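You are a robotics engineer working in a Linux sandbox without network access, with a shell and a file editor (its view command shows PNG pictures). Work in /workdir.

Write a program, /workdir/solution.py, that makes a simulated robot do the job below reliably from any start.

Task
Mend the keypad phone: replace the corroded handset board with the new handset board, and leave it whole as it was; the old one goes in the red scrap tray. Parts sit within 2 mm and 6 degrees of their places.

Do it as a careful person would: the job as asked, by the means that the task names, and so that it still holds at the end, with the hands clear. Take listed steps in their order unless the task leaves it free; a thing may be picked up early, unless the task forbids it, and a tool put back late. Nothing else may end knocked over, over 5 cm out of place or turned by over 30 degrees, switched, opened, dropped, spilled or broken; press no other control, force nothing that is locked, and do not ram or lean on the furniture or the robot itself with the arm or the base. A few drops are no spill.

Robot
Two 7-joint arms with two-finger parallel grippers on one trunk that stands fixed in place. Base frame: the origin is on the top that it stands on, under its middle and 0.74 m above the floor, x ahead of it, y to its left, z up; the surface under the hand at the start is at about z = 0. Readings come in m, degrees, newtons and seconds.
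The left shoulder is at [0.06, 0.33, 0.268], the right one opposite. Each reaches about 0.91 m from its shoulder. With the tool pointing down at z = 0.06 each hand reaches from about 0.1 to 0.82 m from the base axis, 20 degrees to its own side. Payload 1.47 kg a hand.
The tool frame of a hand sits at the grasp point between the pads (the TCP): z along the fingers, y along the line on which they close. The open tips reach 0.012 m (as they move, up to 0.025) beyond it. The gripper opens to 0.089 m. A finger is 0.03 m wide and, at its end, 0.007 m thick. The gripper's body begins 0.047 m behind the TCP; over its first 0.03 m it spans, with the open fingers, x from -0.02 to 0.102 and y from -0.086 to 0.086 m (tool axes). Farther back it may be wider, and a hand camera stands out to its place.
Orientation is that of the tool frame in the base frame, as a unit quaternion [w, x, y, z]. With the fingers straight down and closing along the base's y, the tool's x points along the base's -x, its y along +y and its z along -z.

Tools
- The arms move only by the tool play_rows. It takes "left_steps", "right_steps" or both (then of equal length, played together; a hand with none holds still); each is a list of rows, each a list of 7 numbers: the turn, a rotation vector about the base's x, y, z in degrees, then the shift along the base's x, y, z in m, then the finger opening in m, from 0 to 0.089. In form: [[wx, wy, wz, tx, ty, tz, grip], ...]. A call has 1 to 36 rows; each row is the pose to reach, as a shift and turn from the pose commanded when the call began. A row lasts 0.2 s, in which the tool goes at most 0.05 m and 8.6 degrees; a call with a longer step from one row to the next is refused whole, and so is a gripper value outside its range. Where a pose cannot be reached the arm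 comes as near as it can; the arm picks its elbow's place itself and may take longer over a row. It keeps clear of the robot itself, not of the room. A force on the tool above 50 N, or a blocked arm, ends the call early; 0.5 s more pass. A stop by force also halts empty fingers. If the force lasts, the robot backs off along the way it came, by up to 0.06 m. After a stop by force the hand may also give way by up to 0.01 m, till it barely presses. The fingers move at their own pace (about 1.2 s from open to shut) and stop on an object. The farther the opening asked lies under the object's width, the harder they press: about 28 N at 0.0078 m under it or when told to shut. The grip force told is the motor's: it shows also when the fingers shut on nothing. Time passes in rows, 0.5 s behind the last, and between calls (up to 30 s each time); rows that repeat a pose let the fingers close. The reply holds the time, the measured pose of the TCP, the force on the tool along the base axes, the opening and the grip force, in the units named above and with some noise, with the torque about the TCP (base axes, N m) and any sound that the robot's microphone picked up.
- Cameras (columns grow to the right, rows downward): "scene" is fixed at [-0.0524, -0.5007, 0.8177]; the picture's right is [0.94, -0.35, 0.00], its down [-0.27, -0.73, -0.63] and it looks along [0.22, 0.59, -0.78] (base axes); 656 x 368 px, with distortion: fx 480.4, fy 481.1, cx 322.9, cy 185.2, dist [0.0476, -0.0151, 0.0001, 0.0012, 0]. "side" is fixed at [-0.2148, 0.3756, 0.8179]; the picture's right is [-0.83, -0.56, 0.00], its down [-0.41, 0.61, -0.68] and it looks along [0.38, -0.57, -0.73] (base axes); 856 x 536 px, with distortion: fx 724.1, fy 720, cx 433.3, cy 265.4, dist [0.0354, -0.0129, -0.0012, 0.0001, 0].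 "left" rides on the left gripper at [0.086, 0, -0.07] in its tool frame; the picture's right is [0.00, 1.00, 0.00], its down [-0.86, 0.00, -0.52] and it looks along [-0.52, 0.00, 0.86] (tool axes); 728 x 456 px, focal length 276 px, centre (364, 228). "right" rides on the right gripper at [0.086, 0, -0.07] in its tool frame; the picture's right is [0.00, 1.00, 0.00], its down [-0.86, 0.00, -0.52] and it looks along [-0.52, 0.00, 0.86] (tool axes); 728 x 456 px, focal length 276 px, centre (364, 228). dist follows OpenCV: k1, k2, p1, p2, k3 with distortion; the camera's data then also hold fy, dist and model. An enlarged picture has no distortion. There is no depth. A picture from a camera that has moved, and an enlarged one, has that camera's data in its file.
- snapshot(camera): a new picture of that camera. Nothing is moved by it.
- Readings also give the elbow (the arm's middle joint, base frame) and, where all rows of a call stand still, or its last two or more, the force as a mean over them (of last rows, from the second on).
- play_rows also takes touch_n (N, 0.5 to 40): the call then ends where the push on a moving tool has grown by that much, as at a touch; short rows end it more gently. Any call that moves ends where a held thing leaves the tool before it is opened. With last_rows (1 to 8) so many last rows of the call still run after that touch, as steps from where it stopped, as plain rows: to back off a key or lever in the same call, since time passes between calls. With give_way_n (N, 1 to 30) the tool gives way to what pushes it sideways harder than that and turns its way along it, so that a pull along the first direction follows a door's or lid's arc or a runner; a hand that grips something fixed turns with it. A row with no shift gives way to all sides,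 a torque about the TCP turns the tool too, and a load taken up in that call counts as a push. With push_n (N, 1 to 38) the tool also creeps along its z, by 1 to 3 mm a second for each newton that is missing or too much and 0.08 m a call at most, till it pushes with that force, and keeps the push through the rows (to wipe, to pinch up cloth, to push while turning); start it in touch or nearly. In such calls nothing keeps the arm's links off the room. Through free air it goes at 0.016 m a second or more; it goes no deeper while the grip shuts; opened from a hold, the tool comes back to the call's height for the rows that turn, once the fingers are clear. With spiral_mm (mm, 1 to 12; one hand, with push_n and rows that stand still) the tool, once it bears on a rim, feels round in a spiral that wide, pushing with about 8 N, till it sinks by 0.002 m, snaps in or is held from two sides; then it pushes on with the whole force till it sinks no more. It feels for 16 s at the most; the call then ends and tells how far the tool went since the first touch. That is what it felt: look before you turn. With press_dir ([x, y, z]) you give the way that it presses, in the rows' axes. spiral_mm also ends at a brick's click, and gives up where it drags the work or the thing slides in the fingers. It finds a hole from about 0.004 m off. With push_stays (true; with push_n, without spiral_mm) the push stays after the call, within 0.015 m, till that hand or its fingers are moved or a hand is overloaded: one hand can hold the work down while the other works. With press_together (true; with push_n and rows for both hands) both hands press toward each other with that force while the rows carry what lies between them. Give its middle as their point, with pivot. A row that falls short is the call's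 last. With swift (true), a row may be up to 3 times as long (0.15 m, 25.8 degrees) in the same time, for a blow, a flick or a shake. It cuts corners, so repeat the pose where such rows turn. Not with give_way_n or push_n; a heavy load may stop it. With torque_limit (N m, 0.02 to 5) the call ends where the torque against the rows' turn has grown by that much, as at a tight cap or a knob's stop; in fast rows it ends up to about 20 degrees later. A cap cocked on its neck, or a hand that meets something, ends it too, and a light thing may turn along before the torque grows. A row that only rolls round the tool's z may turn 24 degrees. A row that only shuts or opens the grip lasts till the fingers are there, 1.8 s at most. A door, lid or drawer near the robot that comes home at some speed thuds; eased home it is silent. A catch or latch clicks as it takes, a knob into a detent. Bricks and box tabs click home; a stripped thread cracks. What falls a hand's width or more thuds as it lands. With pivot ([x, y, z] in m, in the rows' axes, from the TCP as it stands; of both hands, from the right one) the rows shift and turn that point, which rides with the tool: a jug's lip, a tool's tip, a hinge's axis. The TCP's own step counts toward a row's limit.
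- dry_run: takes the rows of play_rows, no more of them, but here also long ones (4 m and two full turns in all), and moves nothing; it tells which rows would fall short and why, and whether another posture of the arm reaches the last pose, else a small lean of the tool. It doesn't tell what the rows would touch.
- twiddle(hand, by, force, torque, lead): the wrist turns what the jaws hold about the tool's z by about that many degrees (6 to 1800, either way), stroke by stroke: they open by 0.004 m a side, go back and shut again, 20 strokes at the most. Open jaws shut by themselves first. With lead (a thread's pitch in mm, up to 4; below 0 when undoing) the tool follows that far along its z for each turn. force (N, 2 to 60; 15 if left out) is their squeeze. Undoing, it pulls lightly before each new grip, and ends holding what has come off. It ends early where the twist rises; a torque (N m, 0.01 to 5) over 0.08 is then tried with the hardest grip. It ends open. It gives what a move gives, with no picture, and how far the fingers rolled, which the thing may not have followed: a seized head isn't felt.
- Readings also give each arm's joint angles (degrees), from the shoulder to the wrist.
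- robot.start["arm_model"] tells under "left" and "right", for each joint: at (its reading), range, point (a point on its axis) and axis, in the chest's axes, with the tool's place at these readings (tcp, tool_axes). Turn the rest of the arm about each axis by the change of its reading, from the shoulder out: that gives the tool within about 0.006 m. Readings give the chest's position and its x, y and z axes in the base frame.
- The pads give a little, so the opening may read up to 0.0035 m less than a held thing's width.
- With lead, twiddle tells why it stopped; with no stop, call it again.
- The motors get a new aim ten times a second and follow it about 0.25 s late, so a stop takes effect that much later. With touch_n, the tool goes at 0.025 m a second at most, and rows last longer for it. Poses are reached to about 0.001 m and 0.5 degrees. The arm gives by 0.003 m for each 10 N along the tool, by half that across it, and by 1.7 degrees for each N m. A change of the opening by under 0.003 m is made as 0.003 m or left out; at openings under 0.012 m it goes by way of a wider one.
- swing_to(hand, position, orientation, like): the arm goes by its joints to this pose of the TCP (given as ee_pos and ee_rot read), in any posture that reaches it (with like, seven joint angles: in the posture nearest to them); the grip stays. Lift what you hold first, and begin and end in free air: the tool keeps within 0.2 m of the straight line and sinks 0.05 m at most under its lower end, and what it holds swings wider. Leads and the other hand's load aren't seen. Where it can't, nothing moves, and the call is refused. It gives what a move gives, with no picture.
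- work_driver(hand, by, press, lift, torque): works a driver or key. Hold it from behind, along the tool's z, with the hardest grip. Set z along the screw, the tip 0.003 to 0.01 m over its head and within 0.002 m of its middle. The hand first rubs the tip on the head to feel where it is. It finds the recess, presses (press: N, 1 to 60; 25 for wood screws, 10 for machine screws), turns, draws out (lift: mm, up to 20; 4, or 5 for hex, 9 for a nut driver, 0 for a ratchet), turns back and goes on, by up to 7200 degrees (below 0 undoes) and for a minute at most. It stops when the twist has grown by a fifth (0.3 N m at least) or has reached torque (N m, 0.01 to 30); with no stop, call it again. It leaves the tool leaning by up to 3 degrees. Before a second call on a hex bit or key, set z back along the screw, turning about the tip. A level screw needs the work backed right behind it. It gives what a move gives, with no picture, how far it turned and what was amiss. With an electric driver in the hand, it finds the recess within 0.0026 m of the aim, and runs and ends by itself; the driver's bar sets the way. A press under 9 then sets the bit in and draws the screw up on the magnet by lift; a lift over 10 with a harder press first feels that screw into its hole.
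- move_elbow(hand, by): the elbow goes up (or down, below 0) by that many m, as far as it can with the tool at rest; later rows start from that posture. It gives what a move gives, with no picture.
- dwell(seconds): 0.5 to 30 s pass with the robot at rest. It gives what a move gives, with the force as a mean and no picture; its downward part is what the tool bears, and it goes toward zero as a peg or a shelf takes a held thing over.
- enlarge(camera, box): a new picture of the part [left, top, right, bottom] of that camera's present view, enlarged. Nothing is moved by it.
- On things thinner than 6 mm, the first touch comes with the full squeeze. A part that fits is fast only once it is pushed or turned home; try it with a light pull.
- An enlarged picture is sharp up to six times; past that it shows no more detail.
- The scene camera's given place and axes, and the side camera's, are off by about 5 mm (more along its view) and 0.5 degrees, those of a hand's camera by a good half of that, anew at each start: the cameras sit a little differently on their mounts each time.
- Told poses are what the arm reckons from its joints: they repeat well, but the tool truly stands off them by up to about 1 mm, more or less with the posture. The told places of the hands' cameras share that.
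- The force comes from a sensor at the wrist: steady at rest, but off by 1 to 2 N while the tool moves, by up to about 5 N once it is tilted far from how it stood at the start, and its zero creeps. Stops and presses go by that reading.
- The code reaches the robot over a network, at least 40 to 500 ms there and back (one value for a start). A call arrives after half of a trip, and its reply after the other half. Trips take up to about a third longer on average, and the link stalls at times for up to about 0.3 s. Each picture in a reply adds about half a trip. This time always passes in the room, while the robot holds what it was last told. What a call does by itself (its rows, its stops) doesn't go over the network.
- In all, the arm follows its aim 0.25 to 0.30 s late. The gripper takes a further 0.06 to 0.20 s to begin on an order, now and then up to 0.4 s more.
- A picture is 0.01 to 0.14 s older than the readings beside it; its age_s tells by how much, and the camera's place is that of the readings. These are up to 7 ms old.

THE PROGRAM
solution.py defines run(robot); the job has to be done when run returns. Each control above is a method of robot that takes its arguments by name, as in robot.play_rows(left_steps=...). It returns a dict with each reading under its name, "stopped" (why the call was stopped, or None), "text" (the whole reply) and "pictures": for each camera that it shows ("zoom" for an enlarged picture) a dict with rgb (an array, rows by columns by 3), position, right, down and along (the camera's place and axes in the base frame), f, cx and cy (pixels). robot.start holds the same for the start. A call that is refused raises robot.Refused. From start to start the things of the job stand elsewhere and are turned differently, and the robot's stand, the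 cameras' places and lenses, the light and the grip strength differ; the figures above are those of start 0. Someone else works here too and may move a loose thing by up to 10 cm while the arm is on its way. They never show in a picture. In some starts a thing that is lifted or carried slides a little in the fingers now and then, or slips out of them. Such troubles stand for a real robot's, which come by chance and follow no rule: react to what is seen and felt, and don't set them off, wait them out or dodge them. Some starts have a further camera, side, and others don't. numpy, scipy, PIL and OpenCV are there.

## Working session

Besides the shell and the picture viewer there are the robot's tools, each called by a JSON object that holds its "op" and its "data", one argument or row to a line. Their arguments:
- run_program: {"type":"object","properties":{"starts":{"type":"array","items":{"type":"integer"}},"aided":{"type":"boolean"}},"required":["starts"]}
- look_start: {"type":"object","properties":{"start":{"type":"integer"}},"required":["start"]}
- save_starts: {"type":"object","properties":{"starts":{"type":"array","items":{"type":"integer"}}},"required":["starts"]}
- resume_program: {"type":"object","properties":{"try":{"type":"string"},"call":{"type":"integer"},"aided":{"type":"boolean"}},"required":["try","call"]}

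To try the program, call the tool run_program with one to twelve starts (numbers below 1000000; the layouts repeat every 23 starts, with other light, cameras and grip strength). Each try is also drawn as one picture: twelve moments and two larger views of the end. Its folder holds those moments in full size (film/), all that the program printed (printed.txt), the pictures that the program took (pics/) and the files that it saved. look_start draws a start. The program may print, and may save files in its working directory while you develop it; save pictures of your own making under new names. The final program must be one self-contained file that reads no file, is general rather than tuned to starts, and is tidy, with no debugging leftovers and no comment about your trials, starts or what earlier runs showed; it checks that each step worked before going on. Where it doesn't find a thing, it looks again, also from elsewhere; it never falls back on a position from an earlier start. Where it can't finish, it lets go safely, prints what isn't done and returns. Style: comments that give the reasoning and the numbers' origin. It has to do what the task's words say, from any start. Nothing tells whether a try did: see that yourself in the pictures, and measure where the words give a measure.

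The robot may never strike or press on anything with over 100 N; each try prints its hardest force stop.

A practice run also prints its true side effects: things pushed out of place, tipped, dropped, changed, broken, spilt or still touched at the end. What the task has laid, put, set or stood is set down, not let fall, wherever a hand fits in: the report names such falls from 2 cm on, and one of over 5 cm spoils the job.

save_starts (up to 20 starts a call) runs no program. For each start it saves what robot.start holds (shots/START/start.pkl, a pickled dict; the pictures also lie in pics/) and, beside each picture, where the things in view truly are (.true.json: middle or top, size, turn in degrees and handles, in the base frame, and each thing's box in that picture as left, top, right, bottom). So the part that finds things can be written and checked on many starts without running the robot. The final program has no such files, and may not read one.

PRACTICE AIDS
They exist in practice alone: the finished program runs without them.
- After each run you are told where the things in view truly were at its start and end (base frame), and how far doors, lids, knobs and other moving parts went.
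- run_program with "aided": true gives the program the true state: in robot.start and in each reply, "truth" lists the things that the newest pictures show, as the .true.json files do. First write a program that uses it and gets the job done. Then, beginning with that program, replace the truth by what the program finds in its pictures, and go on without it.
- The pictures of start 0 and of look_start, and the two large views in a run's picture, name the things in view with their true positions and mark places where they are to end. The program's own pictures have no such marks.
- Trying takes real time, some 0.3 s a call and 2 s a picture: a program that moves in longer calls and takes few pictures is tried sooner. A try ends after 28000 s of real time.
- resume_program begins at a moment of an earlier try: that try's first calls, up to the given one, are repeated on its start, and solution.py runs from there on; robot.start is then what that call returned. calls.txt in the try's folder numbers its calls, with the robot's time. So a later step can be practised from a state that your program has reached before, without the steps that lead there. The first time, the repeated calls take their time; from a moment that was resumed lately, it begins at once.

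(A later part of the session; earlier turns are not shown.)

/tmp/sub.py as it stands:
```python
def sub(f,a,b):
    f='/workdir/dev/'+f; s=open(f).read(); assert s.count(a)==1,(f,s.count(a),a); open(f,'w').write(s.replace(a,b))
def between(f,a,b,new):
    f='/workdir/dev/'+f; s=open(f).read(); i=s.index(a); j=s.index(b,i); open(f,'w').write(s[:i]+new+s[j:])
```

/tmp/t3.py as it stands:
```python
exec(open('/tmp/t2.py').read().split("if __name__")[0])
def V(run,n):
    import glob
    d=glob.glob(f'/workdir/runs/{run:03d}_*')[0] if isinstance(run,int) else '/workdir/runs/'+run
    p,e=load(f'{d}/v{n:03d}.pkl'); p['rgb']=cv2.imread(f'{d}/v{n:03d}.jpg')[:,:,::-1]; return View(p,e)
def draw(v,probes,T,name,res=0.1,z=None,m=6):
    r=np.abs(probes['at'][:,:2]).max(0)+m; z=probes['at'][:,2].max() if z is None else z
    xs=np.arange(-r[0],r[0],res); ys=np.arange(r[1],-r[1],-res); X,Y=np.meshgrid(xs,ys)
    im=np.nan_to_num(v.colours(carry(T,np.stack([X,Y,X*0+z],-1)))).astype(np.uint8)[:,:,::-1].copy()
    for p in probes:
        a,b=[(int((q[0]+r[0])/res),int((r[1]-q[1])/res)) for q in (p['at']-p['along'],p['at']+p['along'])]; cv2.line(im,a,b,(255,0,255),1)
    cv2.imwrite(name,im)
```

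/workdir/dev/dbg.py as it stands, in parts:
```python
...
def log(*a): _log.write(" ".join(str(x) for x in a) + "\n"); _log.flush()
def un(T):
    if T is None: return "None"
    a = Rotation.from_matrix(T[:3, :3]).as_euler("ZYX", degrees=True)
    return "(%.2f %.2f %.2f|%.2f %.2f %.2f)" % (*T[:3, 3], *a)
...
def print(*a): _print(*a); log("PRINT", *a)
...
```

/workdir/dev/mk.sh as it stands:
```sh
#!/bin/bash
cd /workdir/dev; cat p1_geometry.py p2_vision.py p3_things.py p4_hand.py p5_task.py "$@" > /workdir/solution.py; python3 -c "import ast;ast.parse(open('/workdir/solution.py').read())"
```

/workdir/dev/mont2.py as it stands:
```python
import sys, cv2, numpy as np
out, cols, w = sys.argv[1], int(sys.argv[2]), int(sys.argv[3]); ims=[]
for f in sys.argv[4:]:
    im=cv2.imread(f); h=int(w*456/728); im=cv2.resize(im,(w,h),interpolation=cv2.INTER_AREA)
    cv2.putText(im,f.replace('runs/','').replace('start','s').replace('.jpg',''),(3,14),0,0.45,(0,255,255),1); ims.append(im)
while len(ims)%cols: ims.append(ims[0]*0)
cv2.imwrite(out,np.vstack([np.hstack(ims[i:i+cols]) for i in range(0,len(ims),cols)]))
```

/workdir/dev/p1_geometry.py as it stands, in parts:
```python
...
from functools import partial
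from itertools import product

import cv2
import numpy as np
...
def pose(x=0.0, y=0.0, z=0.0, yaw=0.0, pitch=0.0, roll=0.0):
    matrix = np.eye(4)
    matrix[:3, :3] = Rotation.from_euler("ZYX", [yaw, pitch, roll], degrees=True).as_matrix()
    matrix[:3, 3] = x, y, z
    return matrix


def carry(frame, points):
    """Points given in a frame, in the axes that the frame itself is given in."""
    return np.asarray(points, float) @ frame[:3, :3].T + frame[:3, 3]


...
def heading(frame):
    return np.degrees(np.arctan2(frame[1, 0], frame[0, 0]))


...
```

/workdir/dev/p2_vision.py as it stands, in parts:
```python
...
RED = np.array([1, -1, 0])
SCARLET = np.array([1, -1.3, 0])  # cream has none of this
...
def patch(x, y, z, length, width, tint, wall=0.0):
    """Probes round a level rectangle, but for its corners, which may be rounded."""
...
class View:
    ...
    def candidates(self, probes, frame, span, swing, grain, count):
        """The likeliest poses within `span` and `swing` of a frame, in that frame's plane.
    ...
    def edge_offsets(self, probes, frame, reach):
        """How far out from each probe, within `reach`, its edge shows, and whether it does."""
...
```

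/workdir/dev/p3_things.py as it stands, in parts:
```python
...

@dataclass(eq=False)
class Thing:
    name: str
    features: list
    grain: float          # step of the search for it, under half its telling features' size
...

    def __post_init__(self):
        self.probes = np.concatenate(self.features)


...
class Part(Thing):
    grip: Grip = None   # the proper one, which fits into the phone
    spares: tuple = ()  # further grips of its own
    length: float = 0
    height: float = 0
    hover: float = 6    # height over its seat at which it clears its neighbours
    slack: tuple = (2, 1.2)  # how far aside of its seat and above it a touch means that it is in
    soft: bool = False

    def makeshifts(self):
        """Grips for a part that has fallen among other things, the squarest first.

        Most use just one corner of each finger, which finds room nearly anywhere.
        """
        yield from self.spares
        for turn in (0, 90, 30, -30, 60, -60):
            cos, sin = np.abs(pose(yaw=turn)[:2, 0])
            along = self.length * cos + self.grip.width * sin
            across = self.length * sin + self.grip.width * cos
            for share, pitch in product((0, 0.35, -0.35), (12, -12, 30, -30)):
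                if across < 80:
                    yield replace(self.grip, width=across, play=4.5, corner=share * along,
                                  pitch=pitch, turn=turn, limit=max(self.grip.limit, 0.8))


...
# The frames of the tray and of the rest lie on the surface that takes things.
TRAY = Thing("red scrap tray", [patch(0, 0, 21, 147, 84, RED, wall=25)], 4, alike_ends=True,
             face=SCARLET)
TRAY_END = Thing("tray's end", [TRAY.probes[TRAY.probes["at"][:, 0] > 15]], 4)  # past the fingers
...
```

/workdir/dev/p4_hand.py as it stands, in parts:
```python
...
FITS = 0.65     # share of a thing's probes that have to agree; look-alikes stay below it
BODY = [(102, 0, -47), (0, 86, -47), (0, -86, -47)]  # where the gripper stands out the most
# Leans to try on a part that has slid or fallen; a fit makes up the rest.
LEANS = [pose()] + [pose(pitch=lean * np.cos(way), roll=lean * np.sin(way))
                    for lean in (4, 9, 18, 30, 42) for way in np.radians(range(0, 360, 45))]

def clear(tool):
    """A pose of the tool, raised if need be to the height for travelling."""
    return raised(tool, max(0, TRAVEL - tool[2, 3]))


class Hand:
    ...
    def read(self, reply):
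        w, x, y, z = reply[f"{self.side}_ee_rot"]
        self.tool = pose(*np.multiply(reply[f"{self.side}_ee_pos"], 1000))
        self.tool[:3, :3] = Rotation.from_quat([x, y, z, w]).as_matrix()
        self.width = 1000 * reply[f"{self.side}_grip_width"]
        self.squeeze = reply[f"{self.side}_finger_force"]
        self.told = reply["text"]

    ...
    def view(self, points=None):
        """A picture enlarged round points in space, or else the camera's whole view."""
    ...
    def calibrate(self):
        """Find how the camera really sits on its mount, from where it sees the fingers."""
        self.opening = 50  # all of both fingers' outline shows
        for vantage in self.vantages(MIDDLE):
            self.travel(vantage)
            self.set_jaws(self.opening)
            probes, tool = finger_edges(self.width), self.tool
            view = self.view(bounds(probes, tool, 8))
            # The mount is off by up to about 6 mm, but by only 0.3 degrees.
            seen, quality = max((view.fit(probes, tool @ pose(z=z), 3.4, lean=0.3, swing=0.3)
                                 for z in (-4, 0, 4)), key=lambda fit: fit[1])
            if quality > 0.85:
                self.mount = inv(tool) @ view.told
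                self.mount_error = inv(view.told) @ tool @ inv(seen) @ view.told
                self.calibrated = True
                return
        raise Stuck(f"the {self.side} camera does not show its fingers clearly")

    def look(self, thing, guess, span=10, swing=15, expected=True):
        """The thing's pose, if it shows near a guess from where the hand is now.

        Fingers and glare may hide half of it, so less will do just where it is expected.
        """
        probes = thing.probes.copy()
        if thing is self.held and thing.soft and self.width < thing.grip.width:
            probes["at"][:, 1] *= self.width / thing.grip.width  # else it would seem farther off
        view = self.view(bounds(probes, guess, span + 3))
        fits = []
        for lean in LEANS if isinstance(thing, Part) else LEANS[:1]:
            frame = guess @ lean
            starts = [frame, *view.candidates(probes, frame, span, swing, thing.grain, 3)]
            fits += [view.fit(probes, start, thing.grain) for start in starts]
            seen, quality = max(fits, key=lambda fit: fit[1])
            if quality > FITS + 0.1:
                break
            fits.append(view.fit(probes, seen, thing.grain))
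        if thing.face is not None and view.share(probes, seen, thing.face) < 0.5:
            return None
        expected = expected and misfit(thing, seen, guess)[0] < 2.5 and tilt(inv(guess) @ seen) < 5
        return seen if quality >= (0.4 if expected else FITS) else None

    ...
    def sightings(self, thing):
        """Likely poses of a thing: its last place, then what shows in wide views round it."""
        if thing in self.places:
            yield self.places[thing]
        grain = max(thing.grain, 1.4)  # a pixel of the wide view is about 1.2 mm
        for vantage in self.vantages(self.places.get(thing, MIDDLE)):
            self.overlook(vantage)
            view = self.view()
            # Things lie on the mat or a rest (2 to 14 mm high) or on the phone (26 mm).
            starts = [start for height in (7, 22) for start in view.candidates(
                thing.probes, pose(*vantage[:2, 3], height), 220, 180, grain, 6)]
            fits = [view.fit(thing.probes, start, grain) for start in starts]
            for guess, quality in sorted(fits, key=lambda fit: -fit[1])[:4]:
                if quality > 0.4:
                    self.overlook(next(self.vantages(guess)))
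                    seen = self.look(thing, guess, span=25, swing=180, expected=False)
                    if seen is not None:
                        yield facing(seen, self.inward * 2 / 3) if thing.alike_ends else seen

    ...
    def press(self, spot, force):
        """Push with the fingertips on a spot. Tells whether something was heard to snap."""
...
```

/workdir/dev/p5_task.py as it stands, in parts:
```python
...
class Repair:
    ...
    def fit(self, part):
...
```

{"op": "run_program", "data": {
  "starts": [20,25,26,27,28,29,30,31]
}}

```text
start 20: the program ran to its end; ended at 488 s after 275 calls; force stops 0; side effects: none; picture: runs/029_start20/film.png
truly, at the start (base frame, m): new handset board middle [0.072, -0.141, 0.015], turned -94.0 degrees; keypad middle [0.163, 0.0, 0.031], turned -90.0 degrees; small display middle [0.211, 0.0, 0.029], turned -90.0 degrees; front cover middle [0.19, 0.0, 0.029], turned -90.0 degrees; scrap top [0.234, -0.153, 0.006], turned -78.0 degrees; leaflet middle [0.467, -0.009, 0.133], turned -86.0 degrees; cream cover rest middle [0.185, 0.185, 0.008], turned -90.0 degrees; red scrap tray middle [0.234, -0.153, 0.015], turned -78.0 degrees; washer middle [0.247, -0.447, 0.015], turned -90.0 degrees; washer middle [0.247, -0.492, 0.015], turned -90.0 degrees; clamp jaw middle [0.18, -0.451, 0.015], turned -90.0 degrees
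truly, at the end (base frame, m): new handset board middle [0.19, 0.0, 0.027], turned -90.0 degrees; keypad middle [0.162, 0.0, 0.031], turned -90.0 degrees; small display middle [0.212, 0.0, 0.029], turned -90.0 degrees; receiver capsule middle [0.239, 0.0, 0.029], turned -90.0 degrees; front cover middle [0.19, 0.0, 0.029], turned -90.0 degrees; corroded handset board middle [0.234, -0.154, 0.007], turned -168.0 degrees; scrap top [0.234, -0.153, 0.006], turned -78.0 degrees; washer middle [0.247, -0.492, 0.015], turned -90.0 degrees; thumb nut middle [0.247, -0.56, 0.014], turned -90.0 degrees; washer middle [0.247, -0.447, 0.015], turned -90.0 degrees; cleaned circuit board middle [0.185, -0.545, 0.015], turned -90.0 degrees; leaflet middle [0.469, -0.74, 0.133], turned -90.0 degrees; brown return box right front ear middle [0.271, 0.631, 0.002], turned to -0.0 degrees (shut 90.0, open 0.0); clamp jaw middle [0.18, -0.451, 0.015], turned -90.0 degrees; grey clamp rest middle [0.185, -0.515, 0.008], turned -90.0 degrees; mended orange phone middle [0.15, 0.465, 0.008], turned -90.0 degrees
truly, parts that move: brown return box right front ear turns from 90 (shut) to 0 (open) degrees: -0 at the start, -0 to -0 on the way, -0 at the end; brown return box inner wall turns from 90 (shut) to 0 (open) degrees: -0 at the start, -0 to -0 on the way, -0 at the end; brown return box front wall turns from 90 (shut) to 0 (open) degrees: -0 at the start, -0 to -0 on the way, -0 at the end; brown return box left front ear turns from 90 (shut) to 0 (open) degrees: -0 at the start, -0 to -0 on the way, -0 at the end

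start 25: the program ran to its end; ended at 511 s after 275 calls; force stops 0; side effects: none; picture: runs/029_start25/film.png
truly, at the start (base frame, m): new handset board middle [0.055, -0.126, 0.015], turned -69.0 degrees; keypad middle [0.163, 0.0, 0.031], turned -90.0 degrees; small display middle [0.211, 0.0, 0.029], turned -90.0 degrees; front cover middle [0.19, 0.0, 0.029], turned -90.0 degrees; scrap top [0.273, -0.203, 0.006], turned -111.0 degrees; leaflet middle [0.501, -0.071, 0.133], turned -93.0 degrees; red scrap tray middle [0.273, -0.203, 0.015], turned -111.0 degrees; cream cover rest middle [0.185, 0.185, 0.008], turned -90.0 degrees; washer middle [0.247, -0.447, 0.015], turned -90.0 degrees; washer middle [0.247, -0.492, 0.015], turned -90.0 degrees; clamp jaw middle [0.18, -0.451, 0.015], turned -90.0 degrees
truly, at the end (base frame, m): new handset board middle [0.19, 0.0, 0.027], turned -90.0 degrees; keypad middle [0.163, 0.0, 0.031], turned -90.0 degrees; small display middle [0.211, 0.0, 0.029], turned -90.0 degrees; receiver capsule middle [0.239, -0.001, 0.029], turned -90.0 degrees; front cover middle [0.19, 0.0, 0.029], turned -90.0 degrees; corroded handset board middle [0.273, -0.204, 0.007], turned 159.0 degrees; scrap top [0.274, -0.203, 0.006], turned -111.0 degrees; washer middle [0.247, -0.492, 0.015], turned -90.0 degrees; thumb nut middle [0.247, -0.56, 0.014], turned -90.0 degrees; washer middle [0.247, -0.447, 0.015], turned -90.0 degrees; cleaned circuit board middle [0.185, -0.545, 0.015], turned -90.0 degrees; brown return box right front ear middle [0.271, 0.631, 0.002], turned to -0.0 degrees (shut 90.0, open 0.0); leaflet middle [0.469, -0.74, 0.133], turned -90.0 degrees; clamp jaw middle [0.18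, -0.451, 0.015], turned -90.0 degrees; grey clamp rest middle [0.185, -0.515, 0.008], turned -90.0 degrees; mended orange phone middle [0.15, 0.465, 0.008], turned -90.0 degrees
truly, parts that move: brown return box right front ear turns from 90 (shut) to 0 (open) degrees: -0 at the start, -0 to -0 on the way, -0 at the end; brown return box inner wall turns from 90 (shut) to 0 (open) degrees: -0 at the start, -0 to -0 on the way, -0 at the end; brown return box front wall turns from 90 (shut) to 0 (open) degrees: -0 at the start, -0 to -0 on the way, -0 at the end; brown return box left front ear turns from 90 (shut) to 0 (open) degrees: -0 at the start, -0 to -0 on the way, -0 at the end

start 26: the program ran to its end; ended at 559 s after 280 calls; force stops 0; side effects: none; picture: runs/029_start26/film.png
truly, at the start (base frame, m): new handset board middle [0.095, -0.132, 0.015], turned -100.0 degrees; keypad middle [0.163, 0.0, 0.031], turned -90.0 degrees; small display middle [0.211, 0.0, 0.029], turned -90.0 degrees; front cover middle [0.19, 0.0, 0.029], turned -90.0 degrees; scrap top [0.258, -0.142, 0.006], turned -64.0 degrees; leaflet middle [0.486, 0.099, 0.133], turned -88.0 degrees; red scrap tray middle [0.258, -0.142, 0.015], turned -64.0 degrees; washer middle [0.247, -0.447, 0.015], turned -90.0 degrees; cream cover rest middle [0.185, 0.185, 0.008], turned -90.0 degrees; washer middle [0.247, -0.492, 0.015], turned -90.0 degrees; clamp jaw middle [0.18, -0.451, 0.015], turned -90.0 degrees; purple board rest middle [0.089, -0.169, 0.008], turned -100.0 degrees; clamp jaw middle [0.12, -0.451, 0.015], turned -90.0 degrees; thumb nut middle [0.247, -0.56, 0.014], turned -90.0 degrees; grey clamp rest middle [0.185, -0.515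, 0.008], turned -90.0 degrees
truly, at the end (base frame, m): new handset board middle [0.19, 0.0, 0.027], turned -90.0 degrees; keypad middle [0.163, 0.0, 0.031], turned -90.0 degrees; small display middle [0.211, 0.0, 0.029], turned -90.0 degrees; receiver capsule middle [0.239, 0.0, 0.029], turned -89.0 degrees; front cover middle [0.19, 0.0, 0.029], turned -90.0 degrees; corroded handset board middle [0.258, -0.143, 0.007], turned -154.0 degrees; scrap top [0.258, -0.142, 0.006], turned -64.0 degrees; washer middle [0.247, -0.492, 0.015], turned -90.0 degrees; thumb nut middle [0.247, -0.56, 0.014], turned -90.0 degrees; washer middle [0.247, -0.447, 0.015], turned -90.0 degrees; cleaned circuit board middle [0.185, -0.545, 0.015], turned -90.0 degrees; leaflet middle [0.469, -0.74, 0.133], turned -90.0 degrees; clamp jaw middle [0.18, -0.451, 0.015], turned -90.0 degrees; grey clamp rest middle [0.185, -0.515, 0.008], turned -90.0 degrees; mended orange phone middle [0.15, 0.465, 0.008], turned -90.0 degrees; brown return box inner wall middle [0.15, 0.577, 0.002], turned to -0.0 degrees (shut 90.0, open 0.0)
truly, parts that move: brown return box inner wall turns from 90 (shut) to 0 (open) degrees: -0 at the start, -0 to -0 on the way, -0 at the end; brown return box wall top turns from 90 (shut) to 0 (open) degrees: -0 at the start, -0 to -0 on the way, -0 at the end; brown return box front wall turns from 90 (shut) to 0 (open) degrees: -0 at the start, -0 to -0 on the way, -0 at the end; brown return box left front ear turns from 90 (shut) to 0 (open) degrees: -0 at the start, -0 to -0 on the way, -0 at the end

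start 27: the program ran to its end; ended at 526 s after 306 calls; force stops 0; side effects: none; picture: runs/029_start27/film.png
truly, at the start (base frame, m): new handset board middle [0.114, -0.145, 0.015], turned -90.0 degrees; keypad middle [0.163, 0.0, 0.031], turned -90.0 degrees; small display middle [0.211, 0.0, 0.029], turned -90.0 degrees; front cover middle [0.19, 0.0, 0.029], turned -90.0 degrees; scrap top [0.261, -0.216, 0.006], turned -89.0 degrees; leaflet middle [0.501, 0.066, 0.133], turned -82.0 degrees; cream cover rest middle [0.185, 0.185, 0.008], turned -90.0 degrees; red scrap tray middle [0.261, -0.216, 0.015], turned -89.0 degrees
truly, at the end (base frame, m): new handset board middle [0.19, 0.0, 0.027], turned -90.0 degrees; keypad middle [0.163, 0.0, 0.031], turned -90.0 degrees; small display middle [0.211, 0.0, 0.029], turned -90.0 degrees; receiver capsule middle [0.239, 0.0, 0.029], turned -89.0 degrees; front cover middle [0.19, 0.0, 0.029], turned -90.0 degrees; corroded handset board middle [0.26, -0.216, 0.007], turned -179.0 degrees; scrap top [0.261, -0.216, 0.006], turned -89.0 degrees; washer middle [0.247, -0.492, 0.015], turned -90.0 degrees; thumb nut middle [0.247, -0.56, 0.014], turned -90.0 degrees; washer middle [0.247, -0.447, 0.015], turned -90.0 degrees; cleaned circuit board middle [0.185, -0.545, 0.015], turned -90.0 degrees; leaflet middle [0.469, -0.74, 0.133], turned -90.0 degrees; brown return box right front ear middle [0.271, 0.631, 0.002], turned to -0.0 degrees (shut 90.0, open 0.0); clamp jaw middle [0.18, -0.451, 0.015], turned -90.0 degrees; grey clamp rest middle [0.185, -0.515, 0.008], turned -90.0 degrees; mended orange phone middle [0.15, 0.465, 0.008], turned -90.0 degrees
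truly, parts that move: brown return box right front ear turns from 90 (shut) to 0 (open) degrees: -0 at the start, -0 to -0 on the way, -0 at the end; brown return box inner wall turns from 90 (shut) to 0 (open) degrees: -0 at the start, -0 to -0 on the way, -0 at the end; brown return box wall top turns from 90 (shut) to 0 (open) degrees: -0 at the start, -0 to -0 on the way, -0 at the end; brown return box front wall turns from 90 (shut) to 0 (open) degrees: -0 at the start, -0 to -0 on the way, -0 at the end; brown return box right side turns from 90 (shut) to 0 (open) degrees: 0 at the start, 0 to 0 on the way, 0 at the end; brown return box left front ear turns from 90 (shut) to 0 (open) degrees: -0 at the start, -0 to -0 on the way, -0 at the end

start 28: the program ran to its end; ended at 562 s after 293 calls; force stops 0; side effects: none; picture: runs/029_start28/film.png
truly, at the start (base frame, m): new handset board middle [0.066, -0.115, 0.015], turned -103.0 degrees; keypad middle [0.163, 0.0, 0.031], turned -90.0 degrees; small display middle [0.211, 0.0, 0.029], turned -90.0 degrees; front cover middle [0.19, 0.0, 0.029], turned -90.0 degrees; scrap top [0.216, -0.211, 0.006], turned -102.0 degrees; leaflet middle [0.478, 0.097, 0.133], turned -88.0 degrees; cream cover rest middle [0.185, 0.185, 0.008], turned -90.0 degrees; washer middle [0.247, -0.447, 0.015], turned -90.0 degrees; red scrap tray middle [0.216, -0.211, 0.015], turned -102.0 degrees; leaflet middle [0.469, -0.74, 0.133], turned -90.0 degrees; thumb nut middle [0.247, -0.56, 0.014], turned -90.0 degrees
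truly, at the end (base frame, m): new handset board middle [0.19, 0.0, 0.027], turned -90.0 degrees; keypad middle [0.163, 0.0, 0.031], turned -90.0 degrees; small display middle [0.211, 0.0, 0.029], turned -90.0 degrees; receiver capsule middle [0.239, 0.0, 0.029], turned -90.0 degrees; front cover middle [0.19, 0.0, 0.029], turned -90.0 degrees; corroded handset board middle [0.217, -0.212, 0.007], turned 168.0 degrees; scrap top [0.216, -0.211, 0.006], turned -102.0 degrees; washer middle [0.247, -0.492, 0.015], turned -90.0 degrees; thumb nut middle [0.247, -0.56, 0.014], turned -90.0 degrees; washer middle [0.247, -0.447, 0.015], turned -90.0 degrees; cleaned circuit board middle [0.185, -0.545, 0.015], turned -90.0 degrees; leaflet middle [0.469, -0.74, 0.133], turned -90.0 degrees; brown return box right front ear middle [0.271, 0.631, 0.002], turned to -0.0 degrees (shut 90.0, open 0.0); clamp jaw middle [0.18, -0.451, 0.015], turned -90.0 degrees; grey clamp rest middle [0.185, -0.515, 0.008], turned -90.0 degrees; mended orange phone middle [0.15, 0.465, 0.008], turned -90.0 degrees
truly, parts that move: brown return box right front ear turns from 90 (shut) to 0 (open) degrees: -0 at the start, -0 to -0 on the way, -0 at the end; brown return box inner wall turns from 90 (shut) to 0 (open) degrees: -0 at the start, -0 to -0 on the way, -0 at the end; brown return box front wall turns from 90 (shut) to 0 (open) degrees: -0 at the start, -0 to -0 on the way, -0 at the end; brown return box right side turns from 90 (shut) to 0 (open) degrees: 0 at the start, 0 to 0 on the way, 0 at the end; brown return box left front ear turns from 90 (shut) to 0 (open) degrees: -0 at the start, -0 to -0 on the way, -0 at the end
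Trying again: the keypad slipped out of the fingers.

start 29: the program ran to its end; ended at 583 s after 292 calls; force stops 0; side effects: none; picture: runs/029_start29/film.png
truly, at the start (base frame, m): new handset board middle [0.099, -0.148, 0.015], turned -85.0 degrees; keypad middle [0.163, 0.0, 0.031], turned -90.0 degrees; small display middle [0.211, 0.0, 0.029], turned -90.0 degrees; front cover middle [0.19, 0.0, 0.029], turned -90.0 degrees; scrap top [0.3, -0.17, 0.006], turned -111.0 degrees; leaflet middle [0.496, -0.033, 0.133], turned -91.0 degrees; red scrap tray middle [0.3, -0.17, 0.015], turned -111.0 degrees; clamp jaw middle [0.18, -0.451, 0.015], turned -90.0 degrees; grey clamp rest middle [0.185, -0.515, 0.008], turned -90.0 degrees; cream cover rest middle [0.185, 0.185, 0.008], turned -90.0 degrees; cleaned circuit board middle [0.185, -0.545, 0.015], turned -90.0 degrees; clamp jaw middle [0.12, -0.451, 0.015], turned -90.0 degrees; purple board rest middle [0.102, -0.186, 0.008], turned -85.0 degrees
truly, at the end (base frame, m): new handset board middle [0.19, 0.0, 0.027], turned -90.0 degrees; keypad middle [0.163, 0.0, 0.031], turned -90.0 degrees; small display middle [0.211, -0.001, 0.029], turned -90.0 degrees; receiver capsule middle [0.239, 0.0, 0.029], turned -90.0 degrees; front cover middle [0.19, 0.0, 0.029], turned -90.0 degrees; corroded handset board middle [0.3, -0.171, 0.007], turned 159.0 degrees; scrap top [0.3, -0.17, 0.006], turned -111.0 degrees; washer middle [0.247, -0.492, 0.015], turned -90.0 degrees; thumb nut middle [0.247, -0.56, 0.014], turned -90.0 degrees; washer middle [0.247, -0.447, 0.015], turned -90.0 degrees; cleaned circuit board middle [0.185, -0.545, 0.015], turned -90.0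 degrees; leaflet middle [0.469, -0.74, 0.133], turned -90.0 degrees; clamp jaw middle [0.18, -0.451, 0.015], turned -90.0 degrees; grey clamp rest middle [0.185, -0.515, 0.008], turned -90.0 degrees; mended orange phone middle [0.15, 0.465, 0.008], turned -90.0 degrees; brown return box inner wall middle [0.15, 0.577, 0.002], turned to -0.0 degrees (shut 90.0, open 0.0)
truly, parts that move: brown return box inner wall turns from 90 (shut) to 0 (open) degrees: -0 at the start, -0 to -0 on the way, -0 at the end

start 30: the program ran to its end; ended at 494 s after 295 calls; force stops 0; side effects: none; picture: runs/029_start30/film.png
truly, at the start (base frame, m): new handset board middle [0.092, -0.113, 0.015], turned -100.0 degrees; keypad middle [0.163, 0.0, 0.031], turned -90.0 degrees; small display middle [0.211, 0.0, 0.029], turned -90.0 degrees; front cover middle [0.19, 0.0, 0.029], turned -90.0 degrees; scrap top [0.256, -0.219, 0.006], turned -93.0 degrees; leaflet middle [0.484, 0.052, 0.133], turned -96.0 degrees; red scrap tray middle [0.256, -0.219, 0.015], turned -93.0 degrees; cream cover rest middle [0.185, 0.185, 0.008], turned -90.0 degrees; washer middle [0.247, -0.447, 0.015], turned -90.0 degrees; washer middle [0.247, -0.492, 0.015], turned -90.0 degrees; clamp jaw middle [0.18, -0.451, 0.015], turned -90.0 degrees
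truly, at the end (base frame, m): new handset board middle [0.19, 0.0, 0.027], turned -90.0 degrees; keypad middle [0.163, 0.0, 0.031], turned -90.0 degrees; small display middle [0.211, 0.0, 0.029], turned -90.0 degrees; receiver capsule middle [0.239, 0.0, 0.029], turned -90.0 degrees; front cover middle [0.19, 0.0, 0.029], turned -90.0 degrees; corroded handset board middle [0.255, -0.22, 0.007], turned 176.0 degrees; scrap top [0.256, -0.219, 0.006], turned -93.0 degrees; washer middle [0.247, -0.492, 0.015], turned -90.0 degrees; thumb nut middle [0.247, -0.56, 0.014], turned -90.0 degrees; washer middle [0.247, -0.447, 0.015], turned -90.0 degrees; cleaned circuit board middle [0.185, -0.545, 0.015], turned -90.0 degrees; leaflet middle [0.469, -0.74, 0.133], turned -90.0 degrees; brown return box right front ear middle [0.271, 0.631, 0.002], turned to -0.0 degrees (shut 90.0, open 0.0); clamp jaw middle [0.18, -0.451, 0.015], turned -90.0 degrees; grey clamp rest middle [0.185, -0.515, 0.008], turned -90.0 degrees; mended orange phone middle [0.15, 0.465, 0.008], turned -90.0 degrees
truly, parts that move: brown return box right front ear turns from 90 (shut) to 0 (open) degrees: -0 at the start, -0 to -0 on the way, -0 at the end; brown return box inner wall turns from 90 (shut) to 0 (open) degrees: -0 at the start, -0 to -0 on the way, -0 at the end; brown return box wall top turns from 90 (shut) to 0 (open) degrees: -0 at the start, -0 to -0 on the way, -0 at the end; brown return box front wall turns from 90 (shut) to 0 (open) degrees: -0 at the start, -0 to -0 on the way, -0 at the end; brown return box right side turns from 90 (shut) to 0 (open) degrees: 0 at the start, 0 to 0 on the way, 0 at the end; brown return box left front ear turns from 90 (shut) to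 0 (open) degrees: -0 at the start, -0 to -0 on the way, -0 at the end

start 31: the program ran to its end; ended at 727 s after 371 calls; force stops 0; side effects: none; picture: runs/029_start31/film.png
truly, at the start (base frame, m): new handset board middle [0.086, -0.101, 0.015], turned -89.0 degrees; keypad middle [0.163, 0.0, 0.031], turned -90.0 degrees; small display middle [0.211, 0.0, 0.029], turned -90.0 degrees; front cover middle [0.19, 0.0, 0.029], turned -90.0 degrees; scrap top [0.245, -0.216, 0.006], turned -83.0 degrees; leaflet middle [0.501, -0.09, 0.133], turned -91.0 degrees; cream cover rest middle [0.185, 0.185, 0.008], turned -90.0 degrees; red scrap tray middle [0.245, -0.216, 0.015], turned -83.0 degrees; clamp jaw middle [0.18, -0.451, 0.015], turned -90.0 degrees; leaflet middle [0.469, -0.74, 0.133], turned -90.0 degrees; grey clamp rest middle [0.185, -0.515, 0.008], turned -90.0 degrees
truly, at the end (base frame, m): new handset board middle [0.086, -0.101, 0.015], turned -89.0 degrees; keypad middle [0.162, 0.18, 0.01], turned -90.0 degrees; small display middle [0.25, 0.182, 0.009], turned -90.0 degrees; receiver capsule middle [0.207, 0.186, 0.009], turned -89.0 degrees; front cover middle [0.218, 0.239, 0.01], turned -90.0 degrees; corroded handset board middle [0.19, 0.0, 0.027], turned -90.0 degrees; scrap top [0.245, -0.216, 0.006], turned -83.0 degrees; washer middle [0.247, -0.492, 0.015], turned -90.0 degrees; thumb nut middle [0.247, -0.56, 0.014], turned -90.0 degrees; washer middle [0.247, -0.447, 0.015], turned -90.0 degrees; cleaned circuit board middle [0.185, -0.545, 0.015], turned -90.0 degrees; leaflet middle [0.469, -0.74, 0.133], turned -90.0 degrees; clamp jaw middle [0.18, -0.451, 0.015], turned -90.0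 degrees; grey clamp rest middle [0.185, -0.515, 0.008], turned -90.0 degrees; mended orange phone middle [0.15, 0.465, 0.008], turned -90.0 degrees; brown return box inner wall middle [0.15, 0.577, 0.002], turned to -0.0 degrees (shut 90.0, open 0.0)
truly, parts that move: brown return box inner wall turns from 90 (shut) to 0 (open) degrees: -0 at the start, -0 to -0 on the way, -0 at the end
The tray has been moved; the board waits in the phone.
The tray has been moved; the board waits in the phone.
The tray has been moved; the board waits in the phone.
The tray has been moved; the board waits in the phone.
The tray has been moved; the board waits in the phone.
The tray has been moved; the board waits in the phone.
The tray has been moved; the board waits in the phone.
The tray has been moved; the board waits in the phone.
Stopped: several tries did not do it. Not done: scrap the corroded board; fit the new board; put back the receiver capsule; put back the display; put back the keypad; click the front cover on.
```

```bash
cd /workdir; grep "tray" runs/029_start31/log.txt | grep "look v" | head -8 | cut -c5-110; a=($(grep "look v.*tray" runs/029_start31/log.txt | head -4 | awk '{print "runs/029_start31/"$2".jpg"}')); python3 dev/mont2.py /tmp/m.png 2 600 ${a[@]}
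```

```text
look v147 red scrap tray (241.43 -222.96 -10.28|97.55 5.16 -0.38) q 0.75 5
look v149 red scrap tray (242.41 -222.79 -8.70|-83.01 -7.92 -0.70) q 0.6 3
look v163 tray's end None q 0.44 4
look v189 red scrap tray (240.41 -223.13 -8.84|-83.58 5.97 -1.88) q 0.72 3
look v201 tray's end None q 0.33 3
look v215 red scrap tray (241.00 -223.02 -8.20|-83.61 6.29 -1.91) q 0.7 3
look v231 tray's end None q 0.28 3
look v241 red scrap tray (240.84 -223.01 -8.17|-83.64 6.26 -2.03) q 0.7 3
```

View /tmp/m.png

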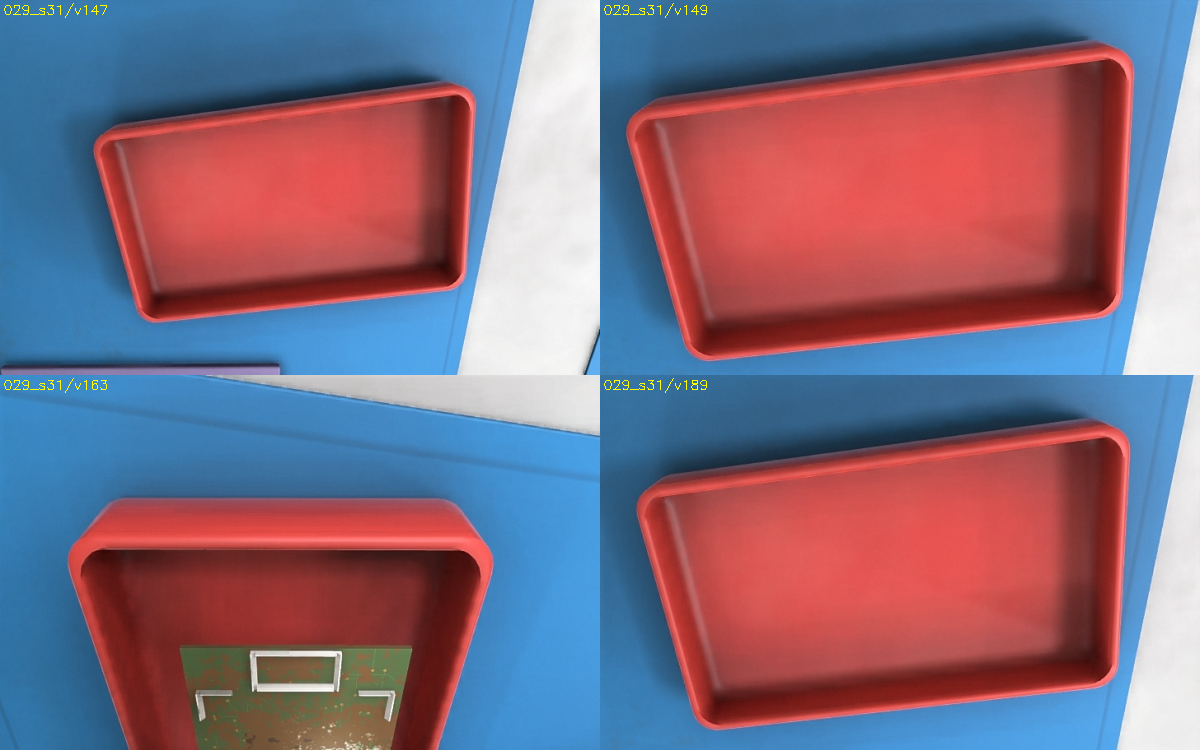

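```bash
cd /workdir; cat > /tmp/a.py <<'E'
exec(open('/tmp/t3.py').read())
import glob,re
v=V('029_start31',189)
for g in (pose(245,-216,6,-83),pose(241,-223,-8,-83.6),pose(243,-219,0,-83)):
  for lean in (3,0.3):
    f,q=v.fit(TRAY.probes,g,4,lean=lean); print(un(f),q)
rows=[]
for run in sorted(glob.glob('/workdir/runs/02[6789]_start*')):
    for l in open(run+'/log.txt'):
        m=re.match(r'\s*look v(\d+) (red scrap tray|cream rest|tray.s end) \(([^|]*)\|([^)]*)\) q ([\d.]+)',l)
        if m: rows.append((m[2],*map(float,m[3].split()+m[4].split()),float(m[5])))
for k in ('red scrap tray','cream rest',"tray's end"):
    a=np.array([r[1:] for r in rows if r[0]==k]); print(k,len(a)); 
    for n,c in (('z',2),('pitch',4),('roll',5),('q',6)): print('  ',n,np.percentile(a[:,c],[0,2,10,50,90,98,100]))
E
python3 /tmp/a.py
```

```text
[ 245.03 -216.42    9.28  -82.89    2.72    0.01] 0.775
[ 245.   -216.29    9.17  -82.77   -0.01   -0.  ] 0.75
[ 240.45 -223.16   -8.72  -83.75    6.31   -2.33] 0.675
[ 240.19 -223.25  -11.1   -82.84   -0.02   -0.07] 0.675
[ 245.03 -216.42    9.28  -82.89    2.72    0.01] 0.775
[ 245.   -216.29    9.17  -82.77   -0.01   -0.  ] 0.75
red scrap tray 106
   z [-10.28  -8.67   7.95   9.2   10.3   10.74  11.82]
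   pitch [-7.92 -4.17 -3.15 -0.14  4.52  6.39  6.6 ]
   roll [-2.09 -2.02 -0.42  0.    0.29  0.41  0.68]
   q [0.6  0.68 0.75 0.8  0.82 0.89 0.95]
cream rest 304
   z [ 3.63  4.15  4.86  5.94  7.16  8.11 11.76]
   pitch [-3.31 -0.71 -0.31  0.04  0.43  0.75  0.8 ]
   roll [-0.31 -0.21 -0.13  0.06  0.18  0.27  1.41]
   q [0.8  0.85 1.   1.   1.   1.   1.  ]
tray's end 58
   z [4.89 5.19 5.5  6.07 6.61 7.08 7.15]
   pitch [-0.29 -0.24 -0.18  0.02  0.25  0.33  0.36]
   roll [-0.33 -0.28 -0.18  0.    0.18  0.26  0.27]
   q [1. 1. 1. 1. 1. 1. 1.]
```

```bash
cd /workdir; cat > /tmp/a.py <<'E'
exec(open('/tmp/t3.py').read())
v=V('029_start31',189)
for g in (pose(245,-216.3,6,-82.8),pose(240.19,-223.25,-11.1,-82.84)):
  at,along,out,off,shows=v.edge_offsets(TRAY.probes,g,6)
  print(off.reshape(4,10).round(1),shows.reshape(4,10).sum(1)); print(carry(inv(g),at).reshape(4,10,3).mean(1))
  im=v.rgb.astype(np.uint8)[:,:,::-1].copy()
  for a,b in zip(at-along,at+along):
    P=carry(inv(v.camera),[a,b]); p=(v.centre+v.focal*P[:,:2]/P[:,2:]).astype(int); cv2.line(im,tuple(p[0]),tuple(p[1]),(0,255,255),1)
  cv2.imwrite('/tmp/o%d.png'%(g[2,3]>0),im)
print(carry(inv(pose(245,-216.3,6,-82.8)),v.camera[:3,3]))
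E
python3 /tmp/a.py; python3 dev/mont2.py /tmp/m.png 2 728 /tmp/o1.png /tmp/o0.png
```

```text
[[ 1.   1.   1.   0.9  0.9  1.   1.   1.   1.   1. ]
 [ 1.1  1.1  1.1  1.1  1.   1.   1.   1.   1.1  1.1]
 [-2.2 -2.1 -1.9 -1.8 -2.  -2.2 -2.  -2.1 -2.1 -2.1]
 [ 0.2  0.2  0.2  0.2  0.2  0.2  0.2  0.2  0.2  0.2]] [10 10 10 10]
[[ 73.5   0.   21. ]
 [-73.5   0.   21. ]
 [  0.   42.   -4. ]
 [  0.  -42.   21. ]]
[[ 0.   0.1  0.1 -0.1 -0.1 -0.   0.  -0.  -0.   0. ]
 [-1.1 -0.8 -0.8 -0.5 -0.3 -0.3 -0.3 -0.2 -0.7 -1. ]
 [ 0.9  1.1  1.2  1.1  1.1  1.   1.1  1.   0.8  1.1]
 [ 3.3  3.3  3.4  3.4  3.4  3.4  3.4  3.5  3.5  3.5]] [10  9 10 10]
[[ 73.5   0.   21. ]
 [-73.5   0.   21. ]
 [  0.   42.   -4. ]
 [ -0.  -42.   21. ]]
[  2.74  78.32 252.22]
```

View /tmp/m.png

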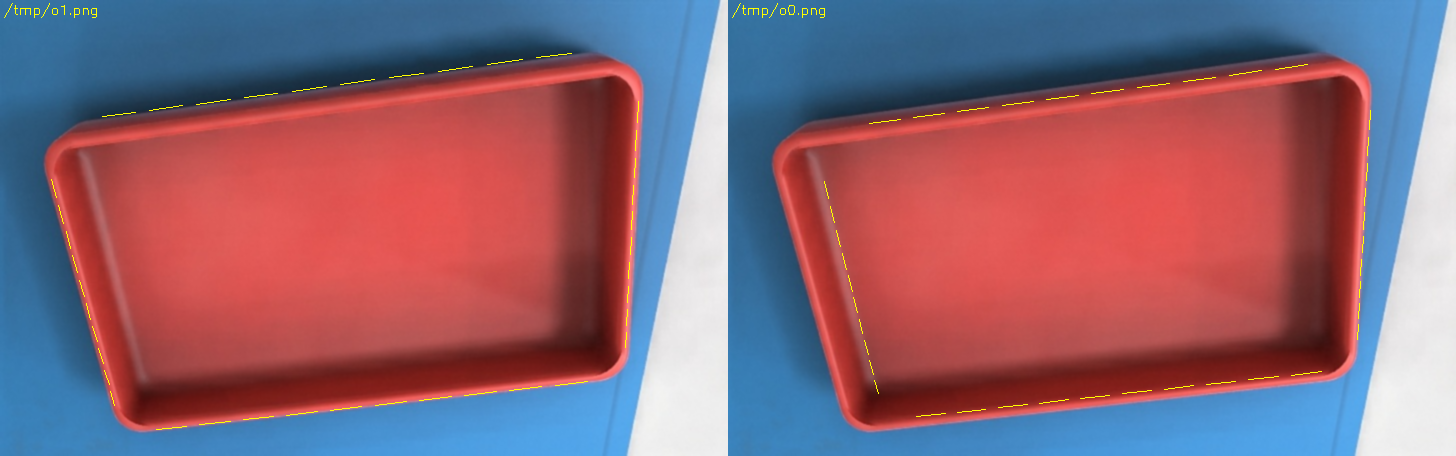

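```bash
cd /workdir; cat > /tmp/a.py <<'E'
exec(open('/tmp/t3.py').read())
import glob,re
views={"red scrap tray":[], "tray's end":[]}
for run in sorted(glob.glob('/workdir/runs/02[6789]_start*')):
    n={}
    for l in open(run+'/log.txt'):
        m=re.match(r'\s*look v(\d+) (red scrap tray|tray.s end) \(([^|]*)\|([^)]*)\) q ([\d.]+)',l)
        if m and n.get(m[2],0)<3:
            n[m[2]]=n.get(m[2],0)+1
            x=list(map(float,m[3].split()+m[4].split())); views[m[2]].append((V(run.split('/')[-1],int(m[1])),pose(x[0],x[1],6.5,x[3])))
for L,Wd,wall in ((147,84,25),(149,84.4,25),(149,84.4,20),(149,84,15),(149,83,20),(149,83,15)):
    P=patch(0,0,21,L,Wd,RED,wall=wall); s=str((L,Wd,wall))
    for k,probes in (("red scrap tray",P),("tray's end",P[P['at'][:,0]>15])):
        r=[]
        for v,g in views[k]:
            f,q=max((v.fit(probes,st,4,lean=0.3) for st in [g,*v.candidates(probes,g,10,15,4,3)]),key=lambda t:t[1]); r.append((f[2,3],q))
        r=np.array(r); s+=' | z%s q%s'%(np.percentile(r[:,0],[0,50,100]).round(1),np.percentile(r[:,1],[0,10,50]).round(2))
    print(s)
E
python3 /tmp/a.py
```

```text
(147, 84, 25) | z[-0.3 10.  11.1] q[0.68 0.75 0.75] | z[4.9 6.  7.1] q[1. 1. 1.]
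(149, 84.4, 25) | z[5.4 6.7 7.8] q[0.72 0.75 0.92] | z[4.7 5.7 6.7] q[1. 1. 1.]
(149, 84.4, 20) | z[5.7 6.8 7.8] q[0.75 0.9  1.  ] | z[4.7 5.7 6.7] q[1. 1. 1.]
(149, 84, 15) | z[5.9 7.1 8.3] q[0.72 0.75 1.  ] | z[4.9 6.  7.2] q[1. 1. 1.]
(149, 83, 20) | z[5.9 7.1 9.9] q[0.75 0.75 0.95] | z[5.6 7.1 8.3] q[1. 1. 1.]
(149, 83, 15) | z[ 5.9  7.  11.5] q[0.72 0.75 0.81] | z[5.6 7.  8.3] q[1. 1. 1.]
```

```bash
cd /workdir/dev; python3 - <<'E'
exec(open('/tmp/sub.py').read())
f='p3_things.py'
sub(f,"patch(0, 0, 21, 147, 84, RED, wall=25)], 4, alike_ends=True,\n             face=SCARLET)","patch(0, 0, 21, 149, 84.4, RED, wall=20)], 4, alike_ends=True,\n             face=SCARLET)")
sub(f,'''@dataclass(eq=False)
class Thing:
    name: str''','''@dataclass(eq=False)
class Thing:
    """Something that stands on the mat."""
    name: str''')
sub(f,'''    def __post_init__(self):
        self.probes = np.concatenate(self.features)
''','''    lean = 0.3            # by which a fit may doubt that it lies as guessed

    def __post_init__(self):
        self.probes = np.concatenate(self.features)

    def attitudes(self, guess):
        """The ways it may lie there. The tray's floor is 6 mm high and the rest's top 7 mm."""
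        yield pose(*guess[:2, 3], 6.5, yaw=heading(guess))
''')
sub(f,'''    soft: bool = False

''','''    soft: bool = False
    lean = 3.0

    def attitudes(self, guess):
        """A part that has slid or fallen may lean any way; a fit makes up the rest."""
        yield guess
        for lean, way in product((4, 9, 18, 30, 42), np.radians(range(0, 360, 45))):
            yield guess @ pose(pitch=lean * np.cos(way), roll=lean * np.sin(way))

''')
f='p4_hand.py'
between(f,"# Leans to try","\n\ndef clear","")
between(f,"        for lean in LEANS if","        if thing.face is not None",'''        fit = partial(view.fit, probes, grain=thing.grain, lean=thing.lean)
        for frame in thing.attitudes(guess):
            fits += map(fit, [frame, *view.candidates(probes, frame, span, swing, thing.grain, 3)])
            seen, quality = max(fits, key=itemgetter(1))
            if quality > FITS + 0.1:
                break
            fits.append(fit(seen))
''')
sub(f,"for z in (-4, 0, 4)), key=lambda fit: fit[1])","for z in (-4, 0, 4)), key=itemgetter(1))")
sub(f,"sorted(fits, key=lambda fit: -fit[1])[:4]","sorted(fits, key=itemgetter(1), reverse=True)[:4]")
sub('p1_geometry.py',"from itertools import product\n","from itertools import product\nfrom operator import itemgetter\n")
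E
sed -n 1,20p p4_hand.py; grep -n "def look" -A24 p4_hand.py
```

```text
# ---------------------------------------------------------------------------------- a hand

MOUNT = pose(86.2, 0, -70.3, pitch=-31.13) @ pose(yaw=90)  # the camera in the tool's frame
MIDDLE = pose(245, 0, 0)  # of the mat that both hands reach, where a search begins
TRAVEL = 66     # TCP height at which fingers and load clear the keys, the highest thing at 34
SURVEY = 190    # TCP height from which one picture covers most of the mat
OVERHEAD = 350  # TCP height that clears the leaflet (265 mm), also where a swing sags
NARROW = 16     # opening at which the fingers' links stand upright, so a push does not spread them
ACROSS = [66, -20, 0, 145, 0, 55, 66]  # joint angles of either arm reaching across, elbow up
FITS = 0.65     # share of a thing's probes that have to agree; look-alikes stay below it
BODY = [(102, 0, -47), (0, 86, -47), (0, -86, -47)]  # where the gripper stands out the most


def clear(tool):
    """A pose of the tool, raised if need be to the height for travelling."""
    return raised(tool, max(0, TRAVEL - tool[2, 3]))


class Hand:
    def __init__(self, robot, side, places):
176:    def look(self, thing, guess, span=10, swing=15, expected=True):
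177-        """The thing's pose, if it shows near a guess from where the hand is now.
178-
179-        Fingers and glare may hide half of it, so less will do just where it is expected.
180-        """
181-        probes = thing.probes.copy()
182-        if thing is self.held and thing.soft and self.width < thing.grip.width:
183-            probes["at"][:, 1] *= self.width / thing.grip.width  # else it would seem farther off
184-        view = self.view(bounds(probes, guess, span + 3))
185-        fits = []
186-        fit = partial(view.fit, probes, grain=thing.grain, lean=thing.lean)
187-        for frame in thing.attitudes(guess):
188-            fits += map(fit, [frame, *view.candidates(probes, frame, span, swing, thing.grain, 3)])
189-            seen, quality = max(fits, key=itemgetter(1))
190-            if quality > FITS + 0.1:
191-                break
192-            fits.append(fit(seen))
193-        if thing.face is not None and view.share(probes, seen, thing.face) < 0.5:
194-            return None
195-        expected = expected and misfit(thing, seen, guess)[0] < 2.5 and tilt(inv(guess) @ seen) < 5
196-        return seen if quality >= (0.4 if expected else FITS) else None
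197-
198-    def inspect(self, thing, guess):
199-        """Go over a thing and measure it from there."""
200-        for _ in range(2):
```

```bash
cd /workdir; cat > dev/sm.py <<'E'
import glob,re,sys,collections
short={'front cover':'F','keypad':'K','display':'D','receiver capsule':'C','corroded board':'O','new board':'N','red scrap tray':'T','cream rest':'R',"tray's end":'E'}
for run in sorted(glob.glob('/workdir/runs/%s_start*'%sys.argv[1]),key=lambda r:int(r.split('start')[-1])):
    L=open(run+'/log.txt').read().split('\n'); q={}; none=collections.Counter(); low=collections.Counter(); picks=collections.Counter(); part=None; inseat=False; press=[]; cal=[]; F=0
    for l in L:
        m=re.match(r'\s*look v\d+ (.*) (\(.*\)|None) q ([\d.]+)',l)
        if m:
            k=short.get(m[1],'U')
            if m[2]=='None': none[k]+=1
            else: q[k]=min(q.get(k,1),float(m[3]))
        m=re.match(r' > clasp (.*?) \(',l)
        if m: part=short.get(m[1],'U'); picks[part]+=1
        if l.startswith(' > ') and 'bring_over' not in l: inseat=l.startswith(' > seat')
        if inseat and '> lower' in l: low[part]+=1
        if l.startswith(' > press'): press.append(l.split()[-1])
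        if 'cal v' in l: cal.append(max(eval(l[l.rindex('['):])))
    f=lambda c:''.join('%s%d'%kv for kv in c.items())
    print(run.split('start')[-1], 'cal',*cal,'q<.75:',*['%s%.2f'%kv for kv in q.items() if kv[1]<.75],'| none',f(none),'| picks',f({k:v for k,v in picks.items() if v>(1 if k in 'ON' else 2)}),'| lowers',f({k:v for k,v in low.items() if v>1}),'| press',*press,'snap%d'%sum('heard' in l and 'snap' in l for l in L),'| prints',sum(l.startswith('PRINT') for l in L),L[-2][:9])
E
python3 dev/sm.py 028; python3 dev/sm.py 029; dev/mk.sh dbg.py
```

```text
14 cal 1.0 1.0 q<.75: O0.69 | none F2N1 | picks F4N2 | lowers  | press 24 snap1 | prints 3 END 651.2
15 cal 1.0 1.0 q<.75: | none  | picks  | lowers  | press 24 snap1 | prints 0 END 486.7
16 cal 1.0 0.96 q<.75: F0.73 T0.72 | none  | picks  | lowers  | press 24 snap1 | prints 0 END 471.5
17 cal 0.96 0.96 q<.75: | none  | picks N2 | lowers N2C3 | press 24 snap1 | prints 0 END 544.1
18 cal 1.0 1.0 q<.75: | none  | picks  | lowers C2 | press 24 snap1 | prints 0 END 554.5
19 cal 1.0 1.0 q<.75: | none  | picks  | lowers C2 | press 24 snap1 | prints 0 END 592.8
20 cal 1.0 1.0 q<.75: | none  | picks D7N2 | lowers N2C2D21 | press 24 snap1 | prints 6 END 844.4
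21 cal 1.0 1.0 q<.75: | none  | picks  | lowers  | press 24 snap1 | prints 0 END 497.8
22 cal 1.0 0.96 q<.75: T0.72 | none K1C1 | picks K8C8 | lowers C2 | press 24 snap1 | prints 11 END 688.4
23 cal 1.0 1.0 q<.75: O0.69 | none  | picks  | lowers  | press 24 snap1 | prints 0 END 435.5
24 cal 1.0 1.0 q<.75: O0.72 | none  | picks  | lowers D2 | press 24 snap1 | prints 0 END 503.1
25 cal 1.0 1.0 q<.75: O0.69 | none  | picks N8 | lowers N16 | press snap0 | prints 4 END 626.1
20 cal 1.0 1.0 q<.75: | none  | picks  | lowers  | press 24 snap1 | prints 0 END 487.6
25 cal 1.0 1.0 q<.75: | none  | picks  | lowers  | press 24 snap1 | prints 0 END 510.9
26 cal 1.0 1.0 q<.75: | none  | picks  | lowers  | press 24 snap1 | prints 0 END 558.8
27 cal 1.0 1.0 q<.75: O0.64 | none  | picks  | lowers K2F2 | press 24 snap1 | prints 0 END 525.9
28 cal 1.0 1.0 q<.75: F0.73 | none K1 | picks K3 | lowers  | press 24 snap1 | prints 1 END 561.8
29 cal 1.0 1.0 q<.75: O0.72 | none  | picks  | lowers  | press 24 snap1 | prints 0 END 582.8
30 cal 1.0 0.96 q<.75: O0.69 | none K1 | picks  | lowers  | press 24 snap1 | prints 0 END 493.9
31 cal 1.0 1.0 q<.75: K0.68 T0.60 O0.69 | none K1E8 | picks O8 | lowers O9 | press snap0 | prints 9 END 727.0
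```

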